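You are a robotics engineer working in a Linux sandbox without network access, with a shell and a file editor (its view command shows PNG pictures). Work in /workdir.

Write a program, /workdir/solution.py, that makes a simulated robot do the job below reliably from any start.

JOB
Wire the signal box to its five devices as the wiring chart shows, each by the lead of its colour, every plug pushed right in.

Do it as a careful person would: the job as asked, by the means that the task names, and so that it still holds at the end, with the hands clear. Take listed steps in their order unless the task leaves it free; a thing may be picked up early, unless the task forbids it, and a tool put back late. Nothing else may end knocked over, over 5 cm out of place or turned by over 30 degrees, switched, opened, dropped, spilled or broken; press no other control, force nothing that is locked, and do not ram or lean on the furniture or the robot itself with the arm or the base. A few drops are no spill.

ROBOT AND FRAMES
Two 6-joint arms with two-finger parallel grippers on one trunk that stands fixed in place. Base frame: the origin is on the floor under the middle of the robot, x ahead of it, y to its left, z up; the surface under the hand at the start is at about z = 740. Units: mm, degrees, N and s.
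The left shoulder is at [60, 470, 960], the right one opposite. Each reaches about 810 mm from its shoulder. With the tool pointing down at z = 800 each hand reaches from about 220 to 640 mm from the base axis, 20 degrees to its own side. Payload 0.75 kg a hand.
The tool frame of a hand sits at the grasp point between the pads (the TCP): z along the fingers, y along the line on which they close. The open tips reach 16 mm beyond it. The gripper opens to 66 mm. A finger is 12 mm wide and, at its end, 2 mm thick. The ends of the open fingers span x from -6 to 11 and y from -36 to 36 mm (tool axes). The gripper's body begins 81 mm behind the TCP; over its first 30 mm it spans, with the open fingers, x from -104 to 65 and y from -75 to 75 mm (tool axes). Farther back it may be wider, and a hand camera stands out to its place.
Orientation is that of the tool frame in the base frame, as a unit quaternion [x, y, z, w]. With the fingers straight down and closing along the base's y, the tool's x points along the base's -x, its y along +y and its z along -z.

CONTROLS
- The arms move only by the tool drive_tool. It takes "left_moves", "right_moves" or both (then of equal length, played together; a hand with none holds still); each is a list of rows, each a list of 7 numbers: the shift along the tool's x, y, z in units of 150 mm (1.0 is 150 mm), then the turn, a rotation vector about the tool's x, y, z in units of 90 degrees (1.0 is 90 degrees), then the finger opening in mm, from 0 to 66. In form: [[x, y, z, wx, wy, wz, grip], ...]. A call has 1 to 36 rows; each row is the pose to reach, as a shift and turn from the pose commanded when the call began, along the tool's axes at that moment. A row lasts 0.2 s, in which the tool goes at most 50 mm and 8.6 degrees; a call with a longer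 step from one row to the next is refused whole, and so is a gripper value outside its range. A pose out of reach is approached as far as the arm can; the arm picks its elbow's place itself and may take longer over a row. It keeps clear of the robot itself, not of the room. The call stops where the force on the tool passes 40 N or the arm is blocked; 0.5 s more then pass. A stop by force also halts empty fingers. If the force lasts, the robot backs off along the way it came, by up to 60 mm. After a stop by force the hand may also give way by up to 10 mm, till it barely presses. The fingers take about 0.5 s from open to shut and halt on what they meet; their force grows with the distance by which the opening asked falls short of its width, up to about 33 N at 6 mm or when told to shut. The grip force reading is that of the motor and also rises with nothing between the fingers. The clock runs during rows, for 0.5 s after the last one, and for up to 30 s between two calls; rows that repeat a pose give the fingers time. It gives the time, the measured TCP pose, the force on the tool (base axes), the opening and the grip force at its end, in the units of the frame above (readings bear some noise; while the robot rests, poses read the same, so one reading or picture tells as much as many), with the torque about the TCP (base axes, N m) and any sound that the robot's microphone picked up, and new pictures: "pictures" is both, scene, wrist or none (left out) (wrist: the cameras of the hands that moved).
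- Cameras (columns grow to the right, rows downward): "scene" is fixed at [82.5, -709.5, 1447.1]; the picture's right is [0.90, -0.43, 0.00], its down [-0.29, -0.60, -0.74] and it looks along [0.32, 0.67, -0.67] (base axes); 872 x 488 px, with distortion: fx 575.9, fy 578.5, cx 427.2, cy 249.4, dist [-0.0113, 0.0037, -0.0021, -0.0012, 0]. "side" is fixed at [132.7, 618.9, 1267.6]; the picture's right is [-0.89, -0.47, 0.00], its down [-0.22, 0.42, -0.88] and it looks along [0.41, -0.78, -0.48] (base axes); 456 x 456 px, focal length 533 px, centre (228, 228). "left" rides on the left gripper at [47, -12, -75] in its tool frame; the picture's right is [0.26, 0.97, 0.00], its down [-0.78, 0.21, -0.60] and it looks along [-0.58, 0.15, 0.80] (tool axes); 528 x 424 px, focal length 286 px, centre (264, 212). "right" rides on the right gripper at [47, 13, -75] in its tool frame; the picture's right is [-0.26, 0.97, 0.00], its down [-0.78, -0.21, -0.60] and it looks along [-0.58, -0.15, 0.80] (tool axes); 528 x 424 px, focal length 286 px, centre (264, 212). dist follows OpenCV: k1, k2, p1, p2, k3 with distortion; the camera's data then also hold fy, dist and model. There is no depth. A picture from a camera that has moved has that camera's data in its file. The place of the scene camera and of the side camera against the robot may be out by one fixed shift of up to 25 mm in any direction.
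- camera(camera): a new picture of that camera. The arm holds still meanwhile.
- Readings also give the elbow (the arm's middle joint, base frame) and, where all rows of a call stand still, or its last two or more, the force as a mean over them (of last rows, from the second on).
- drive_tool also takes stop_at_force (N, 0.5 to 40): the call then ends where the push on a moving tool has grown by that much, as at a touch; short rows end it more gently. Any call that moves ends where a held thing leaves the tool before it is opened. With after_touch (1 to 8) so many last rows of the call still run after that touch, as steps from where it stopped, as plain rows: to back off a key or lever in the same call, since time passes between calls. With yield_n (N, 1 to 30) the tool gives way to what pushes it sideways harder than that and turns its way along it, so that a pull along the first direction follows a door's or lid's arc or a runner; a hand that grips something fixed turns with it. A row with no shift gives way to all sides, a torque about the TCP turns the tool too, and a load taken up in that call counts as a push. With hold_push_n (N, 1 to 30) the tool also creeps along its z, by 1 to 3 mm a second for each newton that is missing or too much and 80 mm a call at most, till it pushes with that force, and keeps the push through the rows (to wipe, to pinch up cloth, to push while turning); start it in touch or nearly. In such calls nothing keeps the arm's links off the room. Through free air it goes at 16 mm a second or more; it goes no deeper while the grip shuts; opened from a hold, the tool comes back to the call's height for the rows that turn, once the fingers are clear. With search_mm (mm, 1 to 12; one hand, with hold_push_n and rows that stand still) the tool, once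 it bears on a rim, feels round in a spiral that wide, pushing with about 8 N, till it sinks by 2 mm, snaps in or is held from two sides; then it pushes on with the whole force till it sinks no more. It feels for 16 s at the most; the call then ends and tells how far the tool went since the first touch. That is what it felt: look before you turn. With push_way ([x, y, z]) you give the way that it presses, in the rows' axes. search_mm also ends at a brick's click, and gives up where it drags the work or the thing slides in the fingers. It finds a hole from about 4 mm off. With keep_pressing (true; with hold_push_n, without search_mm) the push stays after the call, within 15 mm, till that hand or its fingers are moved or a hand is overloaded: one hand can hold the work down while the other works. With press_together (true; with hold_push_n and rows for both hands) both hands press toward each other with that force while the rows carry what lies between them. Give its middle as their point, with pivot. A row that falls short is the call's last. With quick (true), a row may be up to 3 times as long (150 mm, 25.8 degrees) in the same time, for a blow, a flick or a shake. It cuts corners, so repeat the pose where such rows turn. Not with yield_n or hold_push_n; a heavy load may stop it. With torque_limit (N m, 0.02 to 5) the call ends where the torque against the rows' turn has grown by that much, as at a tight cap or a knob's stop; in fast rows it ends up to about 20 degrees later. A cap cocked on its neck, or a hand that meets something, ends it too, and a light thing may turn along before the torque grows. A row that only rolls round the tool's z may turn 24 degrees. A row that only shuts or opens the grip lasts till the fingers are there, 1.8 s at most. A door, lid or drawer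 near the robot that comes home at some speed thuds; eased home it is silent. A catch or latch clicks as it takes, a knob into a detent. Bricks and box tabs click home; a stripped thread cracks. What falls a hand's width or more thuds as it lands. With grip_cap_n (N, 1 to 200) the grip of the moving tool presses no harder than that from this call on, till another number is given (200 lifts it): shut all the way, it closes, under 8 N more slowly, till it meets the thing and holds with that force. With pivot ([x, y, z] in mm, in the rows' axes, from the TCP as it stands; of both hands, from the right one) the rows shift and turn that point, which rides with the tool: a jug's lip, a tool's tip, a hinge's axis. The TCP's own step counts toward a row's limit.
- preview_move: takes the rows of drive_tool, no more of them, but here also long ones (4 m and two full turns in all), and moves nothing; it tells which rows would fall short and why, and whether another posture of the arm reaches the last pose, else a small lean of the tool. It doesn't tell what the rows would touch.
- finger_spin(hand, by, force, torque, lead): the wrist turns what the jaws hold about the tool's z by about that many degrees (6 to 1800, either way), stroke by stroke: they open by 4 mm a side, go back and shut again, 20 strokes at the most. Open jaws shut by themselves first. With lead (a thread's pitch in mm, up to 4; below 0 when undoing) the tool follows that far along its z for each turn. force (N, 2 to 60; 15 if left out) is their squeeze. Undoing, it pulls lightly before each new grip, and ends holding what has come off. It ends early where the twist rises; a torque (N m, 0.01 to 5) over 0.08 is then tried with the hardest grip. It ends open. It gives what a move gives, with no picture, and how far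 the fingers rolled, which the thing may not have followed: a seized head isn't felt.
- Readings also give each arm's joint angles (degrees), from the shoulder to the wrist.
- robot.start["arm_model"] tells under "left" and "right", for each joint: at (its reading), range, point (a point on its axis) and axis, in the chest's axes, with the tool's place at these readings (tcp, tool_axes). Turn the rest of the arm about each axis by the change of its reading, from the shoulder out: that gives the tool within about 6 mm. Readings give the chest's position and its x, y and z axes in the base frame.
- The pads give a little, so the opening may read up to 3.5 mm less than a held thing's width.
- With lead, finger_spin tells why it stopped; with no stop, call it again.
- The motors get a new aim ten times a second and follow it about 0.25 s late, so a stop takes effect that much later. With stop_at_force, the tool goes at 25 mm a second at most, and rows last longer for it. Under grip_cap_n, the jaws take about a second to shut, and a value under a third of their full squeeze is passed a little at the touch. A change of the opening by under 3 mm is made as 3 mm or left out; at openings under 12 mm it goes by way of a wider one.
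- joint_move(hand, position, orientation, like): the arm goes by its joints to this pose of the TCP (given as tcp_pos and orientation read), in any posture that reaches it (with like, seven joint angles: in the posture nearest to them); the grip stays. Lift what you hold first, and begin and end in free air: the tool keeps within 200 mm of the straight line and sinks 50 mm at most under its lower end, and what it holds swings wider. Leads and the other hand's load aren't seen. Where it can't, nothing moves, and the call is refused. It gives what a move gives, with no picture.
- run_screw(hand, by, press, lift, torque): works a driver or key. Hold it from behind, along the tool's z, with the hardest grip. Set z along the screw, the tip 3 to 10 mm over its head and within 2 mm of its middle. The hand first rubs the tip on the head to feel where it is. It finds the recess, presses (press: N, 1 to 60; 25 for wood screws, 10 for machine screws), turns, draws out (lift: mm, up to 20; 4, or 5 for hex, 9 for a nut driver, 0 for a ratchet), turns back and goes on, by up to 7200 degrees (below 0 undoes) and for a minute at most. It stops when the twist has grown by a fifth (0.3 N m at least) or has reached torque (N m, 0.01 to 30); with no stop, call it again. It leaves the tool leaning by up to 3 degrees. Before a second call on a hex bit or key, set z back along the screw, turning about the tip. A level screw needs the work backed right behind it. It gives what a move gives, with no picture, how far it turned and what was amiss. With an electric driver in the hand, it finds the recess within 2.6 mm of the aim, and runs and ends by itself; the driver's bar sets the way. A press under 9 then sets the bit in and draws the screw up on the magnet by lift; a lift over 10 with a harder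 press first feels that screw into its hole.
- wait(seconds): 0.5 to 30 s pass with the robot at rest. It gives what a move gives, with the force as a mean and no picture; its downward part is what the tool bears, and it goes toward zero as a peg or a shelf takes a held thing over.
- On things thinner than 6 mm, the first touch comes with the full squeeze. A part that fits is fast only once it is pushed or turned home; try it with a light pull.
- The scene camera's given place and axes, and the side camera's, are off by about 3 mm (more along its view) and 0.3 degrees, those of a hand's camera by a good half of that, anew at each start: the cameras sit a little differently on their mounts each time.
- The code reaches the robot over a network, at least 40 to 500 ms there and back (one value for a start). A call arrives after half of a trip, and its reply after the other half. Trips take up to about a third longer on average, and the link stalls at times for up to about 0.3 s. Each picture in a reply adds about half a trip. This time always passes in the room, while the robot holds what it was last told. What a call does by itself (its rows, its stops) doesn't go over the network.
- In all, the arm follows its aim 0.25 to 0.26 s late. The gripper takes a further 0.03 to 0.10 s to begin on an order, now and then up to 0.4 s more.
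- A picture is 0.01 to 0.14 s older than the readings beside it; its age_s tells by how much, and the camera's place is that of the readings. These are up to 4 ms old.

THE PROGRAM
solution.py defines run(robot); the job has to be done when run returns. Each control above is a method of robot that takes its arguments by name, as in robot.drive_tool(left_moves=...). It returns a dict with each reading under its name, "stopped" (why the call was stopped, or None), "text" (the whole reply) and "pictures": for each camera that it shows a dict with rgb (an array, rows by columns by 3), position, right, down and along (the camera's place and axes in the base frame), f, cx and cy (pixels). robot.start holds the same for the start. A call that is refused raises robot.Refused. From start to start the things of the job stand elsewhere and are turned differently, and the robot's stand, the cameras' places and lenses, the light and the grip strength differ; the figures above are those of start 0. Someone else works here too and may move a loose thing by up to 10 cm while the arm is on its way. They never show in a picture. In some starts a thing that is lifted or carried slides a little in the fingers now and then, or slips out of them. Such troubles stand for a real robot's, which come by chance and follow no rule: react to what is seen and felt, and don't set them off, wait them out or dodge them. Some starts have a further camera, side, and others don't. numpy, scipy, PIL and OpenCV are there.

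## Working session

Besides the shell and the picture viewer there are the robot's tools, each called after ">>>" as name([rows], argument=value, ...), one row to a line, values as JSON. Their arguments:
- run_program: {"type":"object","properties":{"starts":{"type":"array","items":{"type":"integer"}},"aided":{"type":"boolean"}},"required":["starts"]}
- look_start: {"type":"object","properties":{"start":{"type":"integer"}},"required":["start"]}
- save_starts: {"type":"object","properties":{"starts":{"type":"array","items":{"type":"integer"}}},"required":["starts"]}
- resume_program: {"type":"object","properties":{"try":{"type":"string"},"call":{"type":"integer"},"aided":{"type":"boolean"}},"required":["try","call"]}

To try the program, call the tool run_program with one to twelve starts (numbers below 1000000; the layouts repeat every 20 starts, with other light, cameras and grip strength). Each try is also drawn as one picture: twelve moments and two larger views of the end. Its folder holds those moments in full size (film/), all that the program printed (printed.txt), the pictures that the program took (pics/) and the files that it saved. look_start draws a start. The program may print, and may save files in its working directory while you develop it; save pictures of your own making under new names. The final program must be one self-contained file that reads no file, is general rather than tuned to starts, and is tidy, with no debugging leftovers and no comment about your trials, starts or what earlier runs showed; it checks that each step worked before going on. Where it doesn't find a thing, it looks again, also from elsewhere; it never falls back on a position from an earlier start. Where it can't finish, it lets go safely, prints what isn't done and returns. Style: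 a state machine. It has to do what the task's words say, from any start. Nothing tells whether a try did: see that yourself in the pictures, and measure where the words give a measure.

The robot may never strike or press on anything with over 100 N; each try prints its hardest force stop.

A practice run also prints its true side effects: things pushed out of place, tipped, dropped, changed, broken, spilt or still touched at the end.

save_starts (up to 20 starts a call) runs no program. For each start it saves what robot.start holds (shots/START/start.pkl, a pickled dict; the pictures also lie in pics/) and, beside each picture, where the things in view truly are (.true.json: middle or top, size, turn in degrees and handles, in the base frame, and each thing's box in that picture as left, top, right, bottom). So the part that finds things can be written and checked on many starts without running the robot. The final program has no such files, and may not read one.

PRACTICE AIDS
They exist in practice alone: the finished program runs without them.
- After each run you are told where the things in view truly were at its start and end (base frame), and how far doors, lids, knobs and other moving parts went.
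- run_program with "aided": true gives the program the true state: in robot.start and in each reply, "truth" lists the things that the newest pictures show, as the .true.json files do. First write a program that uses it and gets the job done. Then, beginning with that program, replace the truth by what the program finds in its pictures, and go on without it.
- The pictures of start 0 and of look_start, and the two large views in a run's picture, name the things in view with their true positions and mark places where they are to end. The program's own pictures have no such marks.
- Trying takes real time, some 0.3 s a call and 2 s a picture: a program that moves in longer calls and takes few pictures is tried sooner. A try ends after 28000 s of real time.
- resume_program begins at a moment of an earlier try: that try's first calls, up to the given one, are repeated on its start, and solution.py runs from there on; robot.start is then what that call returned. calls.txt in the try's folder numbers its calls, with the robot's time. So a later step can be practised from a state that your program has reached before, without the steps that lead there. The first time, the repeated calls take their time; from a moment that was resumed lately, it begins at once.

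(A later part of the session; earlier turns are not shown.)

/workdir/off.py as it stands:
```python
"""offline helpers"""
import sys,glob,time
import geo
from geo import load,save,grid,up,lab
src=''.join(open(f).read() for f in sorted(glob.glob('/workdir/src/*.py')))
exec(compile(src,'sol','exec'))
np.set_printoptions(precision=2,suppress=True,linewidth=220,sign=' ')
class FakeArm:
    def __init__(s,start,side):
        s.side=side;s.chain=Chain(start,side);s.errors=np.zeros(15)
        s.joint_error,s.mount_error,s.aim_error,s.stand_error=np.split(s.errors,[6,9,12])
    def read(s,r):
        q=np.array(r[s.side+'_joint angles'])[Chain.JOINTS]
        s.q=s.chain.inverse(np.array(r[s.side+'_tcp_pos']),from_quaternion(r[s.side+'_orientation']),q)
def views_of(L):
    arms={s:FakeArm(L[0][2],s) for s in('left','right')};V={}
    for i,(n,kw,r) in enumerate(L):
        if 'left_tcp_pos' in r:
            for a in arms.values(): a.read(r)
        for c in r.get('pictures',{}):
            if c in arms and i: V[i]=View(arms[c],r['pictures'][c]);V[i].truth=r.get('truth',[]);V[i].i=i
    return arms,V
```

```bash
cd /workdir && cat geo.py show.py j2.py j3.py; cat runs/009_start0/printed.txt | cut -c1-230
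```

```text
import numpy as np, cv2, pickle
def proj(c,P):
    P=np.asarray(P,float); d=P-np.array(c['position'])
    x=d@np.array(c['right']);y=d@np.array(c['down']);z=d@np.array(c['along'])
    x=x/z;y=y/z
    if 'dist' in c:
        k1,k2,p1,p2,k3=c['dist'];r2=x*x+y*y;k=1+k1*r2+k2*r2*r2
        x,y=x*k+2*p1*x*y+p2*(r2+2*x*x),y*k+p1*(r2+2*y*y)+2*p2*x*y
    return np.stack([c['f']*x+c['cx'],c.get('fy',c['f'])*y+c['cy']],-1)
def ray(c,uv):
    uv=np.asarray(uv,float)
    x=(uv[...,0]-c['cx'])/c['f'];y=(uv[...,1]-c['cy'])/c.get('fy',c['f'])
    d=x[...,None]*np.array(c['right'])+y[...,None]*np.array(c['down'])+np.array(c['along'])
    return d/np.linalg.norm(d,axis=-1,keepdims=True)
def warp(c,o,u,v,w,h):
    J,I=np.meshgrid(np.arange(w),np.arange(h))
    P=np.array(o)+J[...,None]*np.array(u)+I[...,None]*np.array(v)
    q=proj(c,P).astype(np.float32)
    return cv2.remap(c['rgb'],q[...,0]-.5,q[...,1]-.5,cv2.INTER_CUBIC)
def start(i): return pickle.load(open(f'/workdir/shots/{i}/start.pkl','rb'))
def save(n,im): cv2.imwrite('/workdir/v/'+n+'.png',np.ascontiguousarray(im[...,::-1]))
def load(run):
    import glob
    p=sorted(glob.glob(f'/workdir/runs/{run}*'))[0]
    f=open(glob.glob(p+'/**/log.pkl',recursive=True)[0],'rb');o=[]
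    try:
        while 1:o.append(pickle.load(f))
    except EOFError: return o
def grid(ims,n):
    h=max(i.shape[0] for i in ims);w=max(i.shape[1] for i in ims)
    ims=[np.pad(i,((0,h-i.shape[0]),(0,w-i.shape[1]),(0,0))) for i in ims]
    while len(ims)%n: ims.append(np.zeros_like(ims[0]))
    return np.vstack([np.hstack(ims[i:i+n]) for i in range(0,len(ims),n)])
def up(im,k): return cv2.resize(np.ascontiguousarray(im),None,fx=k,fy=k,interpolation=cv2.INTER_CUBIC if k>1 else cv2.INTER_AREA)
def lab(im,t):
    im=np.ascontiguousarray(im).copy();cv2.putText(im,str(t),(4,16),0,.55,(255,255,0),2);return im
import sys
from geo import *
L=load(sys.argv[1]); ims=[]
crop=None;k=1;n=3
for a in sorted(sys.argv[2:],key=lambda a:"=" not in a):
    if a.startswith('c='): crop=[int(x) for x in a[2:].split(',')];continue
    if a.startswith('k='): k=float(a[2:]);continue
    if a.startswith('n='): n=int(a[2:]);continue
    i,_,cam=a.partition(':');P=L[int(i)][2]['pictures']
    cam=cam or [c for c in P if c in('left','right')][0]
    im=P[cam]['rgb']
    if cam in('left','right'): im=im[::-1,::-1]
    if crop: im=im[crop[1]:crop[3],crop[0]:crop[2]]
    ims.append(lab(up(im,k) if k!=1 else im,a))
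save('z',grid(ims,n))
from off import *
L=load('009_start0');s='left';a=FakeArm(L[0][2],s)
for i in list(range(52,71)):
    r=L[i][2];a.read(r);q=np.array(r[s+'_joint angles'])[Chain.JOINTS];p,R=a.chain.forward(q)[:2]
    print(i,q,'ref-raw',a.q-q,'pos',np.array(r[s+'_tcp_pos'])-p,'rot',turn_vector(from_quaternion(r[s+'_orientation'])@R.T),r['chest position'],r['chest axes'][0])
for run in('009_start0','009_start14','005_start9'):
  L=load(run);arms,V=views_of(L)
  for s in arms:
    A=[];B=[];C=[]
    for i,v in V.items():
        if v.arm.side!=s: continue
        r=L[i][2];q=np.array(r[s+'_joint angles'])[Chain.JOINTS];p,R=v.arm.chain.forward(q)[:2];c=r['pictures'][s];Rc=nearest_rotation(np.array([c[k] for k in('right','down','along')]).T)
        A.append(np.r_[v.mount,turn_vector(v.mount_axes)]);B.append(np.r_[R.T@(c['position']-p),turn_vector(R.T@Rc)])
    print(run,s,np.mean(A,0),'sd refined',np.std(A,0),'sd raw',np.std(B,0))
from j1 import *
o=track(sys.argv[1])['right'];c0=o[0]['q']+o[0]['lead']
for k,d in enumerate(o):
    if int(sys.argv[2])<=k<int(sys.argv[3]):print('%3d'%k,'cmd',*['%5.2f'%x for x in d['q']+d['lead']-c0],' q',*['%5.2f'%x for x in d['q']-c0],' lead',*['%5.2f'%x for x in d['lead']],' F',*['%5.1f'%x for x in d['F']])
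2 2 ['LAMP']
3 8 ['AIR', 'BOX']
4 11 ['BOX']
5 12 ['AIR', 'BOX']
7 2 ['DOOR']
8 4 ['CHUCK', 'DOOR']
9 2 ['CHUCK']
547.345513535189 {'LAMP': np.float64(-366.8784335411313), 'BOX': np.float64(-121.33389208421356), 'AIR': np.float64(-291.70410704411836), 'DOOR': np.float64(148.64525719332954), 'CHUCK': np.float64(58.75333181967333)} [-0.7 -0.1  
None
== red STOP [ 476.5 -455.1  748. ] -23 20 True
  close 11 [ 475.6 -455.4  748. ] -23.1 (array([ 477., -453.,  748.]), -23.0, 90)
   settle 14 [-24.7   9.5  51.1] [ 8.   1.5  5.5] [-1.2 -0.4 -1. ] [-0.5 -0.6  0.3] F [ 4.3  1.7 -3.7]
   down 4 [ 0.8  0.5  4.9] [-10.2  -0.1   8.2]
   down 1 [ 1.5  0.5  4.7] [-5.9 -0.1 16.2]
   down -1 [ 1.8  0.4  4.4] [-13.7   1.4  33. ]
TROUBLE the arm was stopped: stopped in row 3 (right hand): the force on the tool passed its limit at 44 N (the readings are from after the stop); the commanded pose is now the measured one
== blue AIR [ 418.3 -315.3  748. ] -23 20 True
  close 22 [ 417.9 -314.8  748. ] -23.7 (array([ 419.4, -314. ,  748. ]), -23.0, 90)
   settle 26 [-9.3  9.9 61.9] [-2.6 -1.6 -0.4] [ 1.7  0.2  1.2] [-0.6 -0.7 -1.1] [ 0.   0.3 -0.4] F [-3.3 -2.9  1.1]
   down 4 [ 1.2 -0.1  4.3] [-5.5 -2.2  2.8]
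   down 1 [ 1.7  1.1  4.2] [-5.5 -5.2  8.3]
   down -1 [ 1.7  1.   4.1] [-3.1  0.6 22.4]
   down -3 [ 2.2  1.3  4. ] [-15.7  -7.2  33.4]
   width 25.7 0.0 [ 2.2  1.4  4.3]
   marks 1 [ 2.3]
   held 35 [ 507.1 -290.4  782.9] [ 505.1 -291.5  784. ] [ 0.1 -0.4 -0. ] [ 95.    2.4   4.9] (array([ 506.7, -290. ,  782. ]), 0.0, 89)
   settle 40 [-15.2   0.1   1.9] [ 0.3 -1.4 -1. ] [-1.2  0.2 -1.4] [ 0.7 -0.2  0.2] [ 0.5  0.5  0.6] [-1.8 -1.9 -1. ] F [ 4.2  2.5 -4.5]
    push 41 t 107.1 [ 1.1 -4.2  0.1] [-14.    5.4   1.3] None False ['the right tool went since the first touch: [2.2, -2.5, -4.2]', 'stops so far: 2, the hardest at 47 N']
    lean 42 t 108.1 [ 1.  -4.6  0. ] [-18.9   0.8   1.7] None False ['stops so far: 2, the hardest at 47 N']
    lean 43 t 109.1 [ 0.9 -4.8 -0.3] [-22.5   0.7   1.9] None False ['stops so far: 2, the hardest at 47 N']
    lean 44 t 110.1 [ 1.  -4.8 -0.5] [-28.5  -0.2   5.3] None False ['stops so far: 2, the hardest at 47 N']
    lean 45 t 111.1 [ 2.2 -4.3 -2.8] [-29.4  -1.1   5.4] None False ['stops so far: 2, the hardest at 47 N']
    lean 46 t 112.1 [ 3.  -4.4 -5.4] [-31.   -0.9   4. ] None False ['stops so far: 2, the hardest at 47 N']
    relax 47 t 113.1 [ 3.7 -5.9 -7.3] [-7.1  6.4  2.3] None False ['stops so far: 2, the hardest at 47 N']
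   end 50 (array([ 502.2, -297. ,  748. ]), -2.0, 90) [ 546.7 -291.6  782. ]
== green CHUCK [ 507.6  166.5  748. ] -4 20 True
  close 52 [ 508.6  166.6  748. ] -4.0 (array([ 508.,  168.,  748.]), -4.0, 90)
   settle 56 [-20.2   1.1  47.5] [-1.1  0.8  0.9] [-0.8  1.2 -0.7] [ 1.2 -0.3 -0.4] [-3.7  1.9 -3.2] F [ 6.7 -4.7 -4.6]
   down 4 [ 3.1 -2.5  6.3] [-4.3  4.3  2.9]
   down 1 [-0.4 -0.6  0.7] [ 1.6 -0.9  4.3]
   down -1 [-0.4 -0.6  0.7] [-0.7 -0.9  6. ]
   down -3 [ 0.1 -1.   0.5] [-11.3   5.3  11.1]
   width 15.0 32.6 [ 2.5  1.1  0.4]
   marks 1 [ 0.5]
   held 65 [ 506.6   59.1  784.6] [ 509.1   59.2  785.2] [-0.2 -1.6  0.4] [ 93.3   2.4   4.7] (array([ 508.3,   60. ,  785. ]), 1.0, 91)
   settle 70 [-12.   -0.1   2.8] [-0.5  0.8 -1.2] [-0.  -0.3 -1.9] [-1.1  1.2 -2.9] [-0.6 -0.6  0.6] [ 3.6 -2.6  4.4] F [-7.8  7.3  1. ]
    push 71 t 149.6 [  1.6 -20.4  -6.3] [ 0.1  0.7  0. ] stopped in row 8 (left hand): the force on the tool passed its limit at 40 N (the readings are from after the stop); the commanded pose is now the measured one False ['stops
    lean 72 t 150.5 [  1.7 -21.   -4.4] [-10.8  10.1   0.5] None False ['stops so far: 3, the hardest at 47 N']
    lean 73 t 151.5 [  1.8 -22.   -3. ] [-14.3  11.9   0.2] None False ['stops so far: 3, the hardest at 47 N']
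    lean 74 t 152.5 [  2.1 -23.3  -3.3] [-17.1  13.4   2.5] None False ['stops so far: 3, the hardest at 47 N']
    lean 75 t 153.5 [  2.1 -25.   -3.7] [-20.4  16.5   1.9] None False ['stops so far: 3, the hardest at 47 N']
    lean 76 t 154.5 [  2.1 -26.4  -4.3] [-21.9  14.9   3.4] None False ['stops so far: 3, the hardest at 47 N']
    lean 77 t 155.5 [  1.8 -27.9  -5. ] [-25.2  16.2   3. ] None False ['stops so far: 3, the hardest at 47 N']
    lean 78 t 156.5 [  1.9 -29.7  -5.5] [-26.4  16.9   4.3] None False ['stops so far: 3, the hardest at 47 N']
    lean 79 t 157.6 [  2.4 -31.3  -6.3] [-28.7  18.    4.1] None False ['stops so far: 3, the hardest at 47 N']
    lean 80 t 158.5 [ 12.7 -33.3  -0. ] [-17.3   9.7   2.2] None False ['stops so far: 3, the hardest at 47 N']
    lean 81 t 159.8 [ 13.  -33.5  -0.4] [-21.   11.9   3.2] None False ['stops so far: 3, the hardest at 47 N']
    relax 82 t 160.8 [ 12.8 -34.2   4.4] [-6.3  4.5  1.2] None False ['stops so far: 3, the hardest at 47 N']
   end 85 (array([ 534.9,   25. ,  750. ]), -14.0, 79) [ 547.3   59.2  782. ]
== orange 5 [ 451.5 -187.   748. ] 26 24 True
  close 87 [ 455.5 -178.2  748. ] 43.6 (array([ 455.6, -178. ,  748. ]), 44.0, 90)
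   settle 91 [-31.9 -16.6  45.1] [ 1.7 -0.5  0.3] [-1.9 -0.7 -1.6] [ 2.1  1.   1.4] [-1.2 -0.2  0.3] F [ 3.4  2.9 -3.5]
   down 4 [ 0.8  1.   5.3] [-4.  -3.8  3.2]
   down 1 [ 0.2 -0.2  1.5] [-3.6 -1.7 15.2]
   down -1 [ 0.3 -0.1  1.6] [-8.8 -4.4  7.6]
   down -3 [ 0.7  0.3  1.6] [-21.8 -16.7  23.4]
   width 15.0 32.9 [ 5.8 -0.3  1.9]
   marks 13 [ 1.   1.   0.9  1.   1.4  1.1  1.3  1.4  1.5  1.4  1.4  1.3  1.5]
   held 100 [ 508.  -200.7  783.3] [ 509.7 -200.1  786.7] [ 0.1 -3.3  0.1] [ 95.4   2.6  10. ] (array([ 512.1, -199. ,  785. ]), 2.0, 94)
   settle 105 [-11.4   0.3   4.1] [-0.6 -0.3 -0.8] [-0.1 -0.  -0.9] [ 0.   1.1  0.5] [ 0.4 -0.4 -0.8] [-0.3 -0.5 -0.2] F [-0.8 -0.7 -4.7]
    push 106 t 215.1 [-0.6 -1.3  1.4] [-28.    1.3  -5.8] None False ['the right tool went since the first touch: [1.9, -5.8, -2.8]', 'stops so far: 3, the hardest at 47 N']
    lean 107 t 216.1 [ 3.5 -1.1  2. ] [-22.7   0.9  -6.9] None False ['stops so far: 3, the hardest at 47 N']
    lean 108 t 217.1 [ 4.2 -1.1  2. ] [-27.   -1.5  -5.9] None False ['stops so far: 3, the hardest at 47 N']
    lean 109 t 218.1 [ 5.4 -0.5  1.8] [-28.9  -1.9  -4.1] None False ['stops so far: 3, the hardest at 47 N']
    lean 110 t 219.1 [ 6.8 -0.2  1.9] [-27.8  -0.9  -4.1] None False ['stops so far: 3, the hardest at 47 N']
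    lean 111 t 220.1 [ 9.7 -0.1  1.8] [-32.1  -2.7  -2.2] None True ['stops so far: 3, the hardest at 47 N']
    relax 112 t 221.1 [ 9.6 -0.1  1.7] [-29.6  -0.5  -2.5] None False ['stops so far: 3, the hardest at 47 N']
   end 115 (array([ 535.1, -201. ,  782. ]), 3.0, 89) [ 547.1 -200.4  782. ]
== red 4 [ 502.2 -392.9  748. ] -23 20 True
  close 116 [ 502.2 -393.4  748. ] -23.2 (array([ 502., -392.,  748.]), -23.0, 90)
   settle 118 [-19.4  12.2  58.7] [ 1.  -1.8 -1.7] [-0.1 -0.2  0.5] F [-1.4 -0.4 -5.2]
   down 4 [-0.2  0.3  3.6] [-6.1  0.1  3. ]
   down 1 [ 1.2  0.6  2.3] [-3.1 -0.8  3.3]
   down -1 [ 1.3  0.6  2.1] [-1.7  1.9 17.2]
   down -3 [ 1.6  0.8  2.1] [-15.8  -3.1  20.2]
   width 15.0 33.2 [ 1.3 -1.8  1.9]
   marks 8 [ 0.3  0.7  0.4  0.4  0.5  0.5  0.5  0.6]
   held 127 [ 508.2 -158.8  783.4] [ 507.9 -158.8  784.6] [ 0.2 -2.3 -0.2] [ 95.5   2.4   5. ] (array([ 508.1, -158. ,  784. ]), -1.0, 90)
   settle 132 [-13.    1.9   2.2] [ 0.3  0.5 -0.6] [-1.2 -1.4 -2.3] [ 0.2 -0.7 -2. ] [ 0.  -0.9 -1.1] [ 0.2  0.4  0.1] F [-0.6 -1.6 -4. ]
    in 133 t 253.4 [ 1.3  0.5  1.6] [-9.9 -7.6  0.6] None False ['stops so far: 3, the hardest at 47 N']
    lean 134 t 254.4 [ 3.1  0.6  1.5] [-13.2  -8.7   2.4] None False ['stops so far: 3, the hardest at 47 N']
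    lean 135 t 255.4 [ 4.6  0.5  1.7] [-13.9  -9.1   2.4] None False ['stops so far: 3, the hardest at 47 N']
    lean 136 t 256.4 [ 5.4  0.6  1.4] [-16.6 -10.5   3.1] None False ['stops so far: 3, the hardest at 47 N']
    lean 137 t 257.4 [ 6.2  0.8  1.4] [-23.3 -13.2   6.6] None False ['stops so far: 3, the hardest at 47 N']
    lean 138 t 258.4 [ 6.5  0.8  1.3] [-26.4 -15.1   7.7] None False ['stops so far: 3, the hardest at 47 N']
    lean 139 t 259.4 [ 10.8   0.4   0.3] [-20.5 -11.3   5.5] None True ['stops so far: 3, the hardest at 47 N']
    relax 140 t 260.4 [ 10.8   0.4   0.3] [-1.9  0.5  2.5] None False ['stops so far: 3, the hardest at 47 N']
   end 143 (array([ 535.1, -159. ,  783. ]), -1.0, 88) [ 547.1 -160.7  782. ]
== orange LAMP [ 423.6 -122.1  748. ] 25 24 True
  close 144 [ 427.  -107.5  748. ] 30.7 (array([ 427.1, -107. ,  748. ]), 31.0, 90)
   settle 146 [-24.1 -24.2  58.5] [-0.3  1.6  0.8] [ 0.2  0.2 -0.2] F [ 0.2  1.8  2.9]
   down 4 [-0.4  0.1  2.9] [-4.2 -3.4  3.9]
   down 1 [-0.6 -0.1  1.8] [-0.9  1.1  7.3]
   down -1 [ 0.6  0.4  1.6] [-5.3 -6.4  4.2]
   down -3 [ 0.8  1.3  1.3] [-11.  -10.1  15.7]
   width 15.0 32.8 [-0.1  4.4  1.6]
   marks 3 [ 1.  1.  1.]
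   held 155 [ 509.9 -366.   784.2] [ 509.2 -365.8  786.5] [ 0.2 -4.2 -0.4] [ 96.3   3.    8.8] (array([ 511.1, -365. ,  784. ]), -1.0, 91)
   settle 160 [-12.1   0.6   3.8] [ 0.6 -0.3 -0.4] [ 0.  -0.2 -0.9] [-0.5  0.4 -0.4] [-1.   0.5 -0.1] [-0.4 -0.7 -0.5] F [-5.4 -1.7  1.5]
    in 161 t 292.1 [-1.8 -0.2 -4.8] [-18.9  -2.8   5.1] None False ['stops so far: 3, the hardest at 47 N']
    lean 162 t 293.1 [-1.9  0.  -6.3] [-23.   -2.7   6.9] None False ['stops so far: 3, the hardest at 47 N']
    lean 163 t 294.1 [-1.4  0.2 -8.1] [-26.6  -3.2   6.6] None False ['stops so far: 3, the hardest at 47 N']
    lean 164 t 295.1 [-1.1  0.3 -9.9] [-27.8  -3.1   6.6] None False ['stops so far: 3, the hardest at 47 N']
    lean 165 t 296.1 [ -0.6   0.4 -11.7] [-30.8  -4.2   8. ] None False ['stops so far: 3, the hardest at 47 N']
    relax 166 t 297.1 [ -0.9   0.2 -12.4] [-6.8  1.4  3. ] None False ['stops so far: 3, the hardest at 47 N']
   end 169 (array([ 517.1, -355. ,  749. ]), -38.0, 86) [ 547.1 -366.3  782. ]
```

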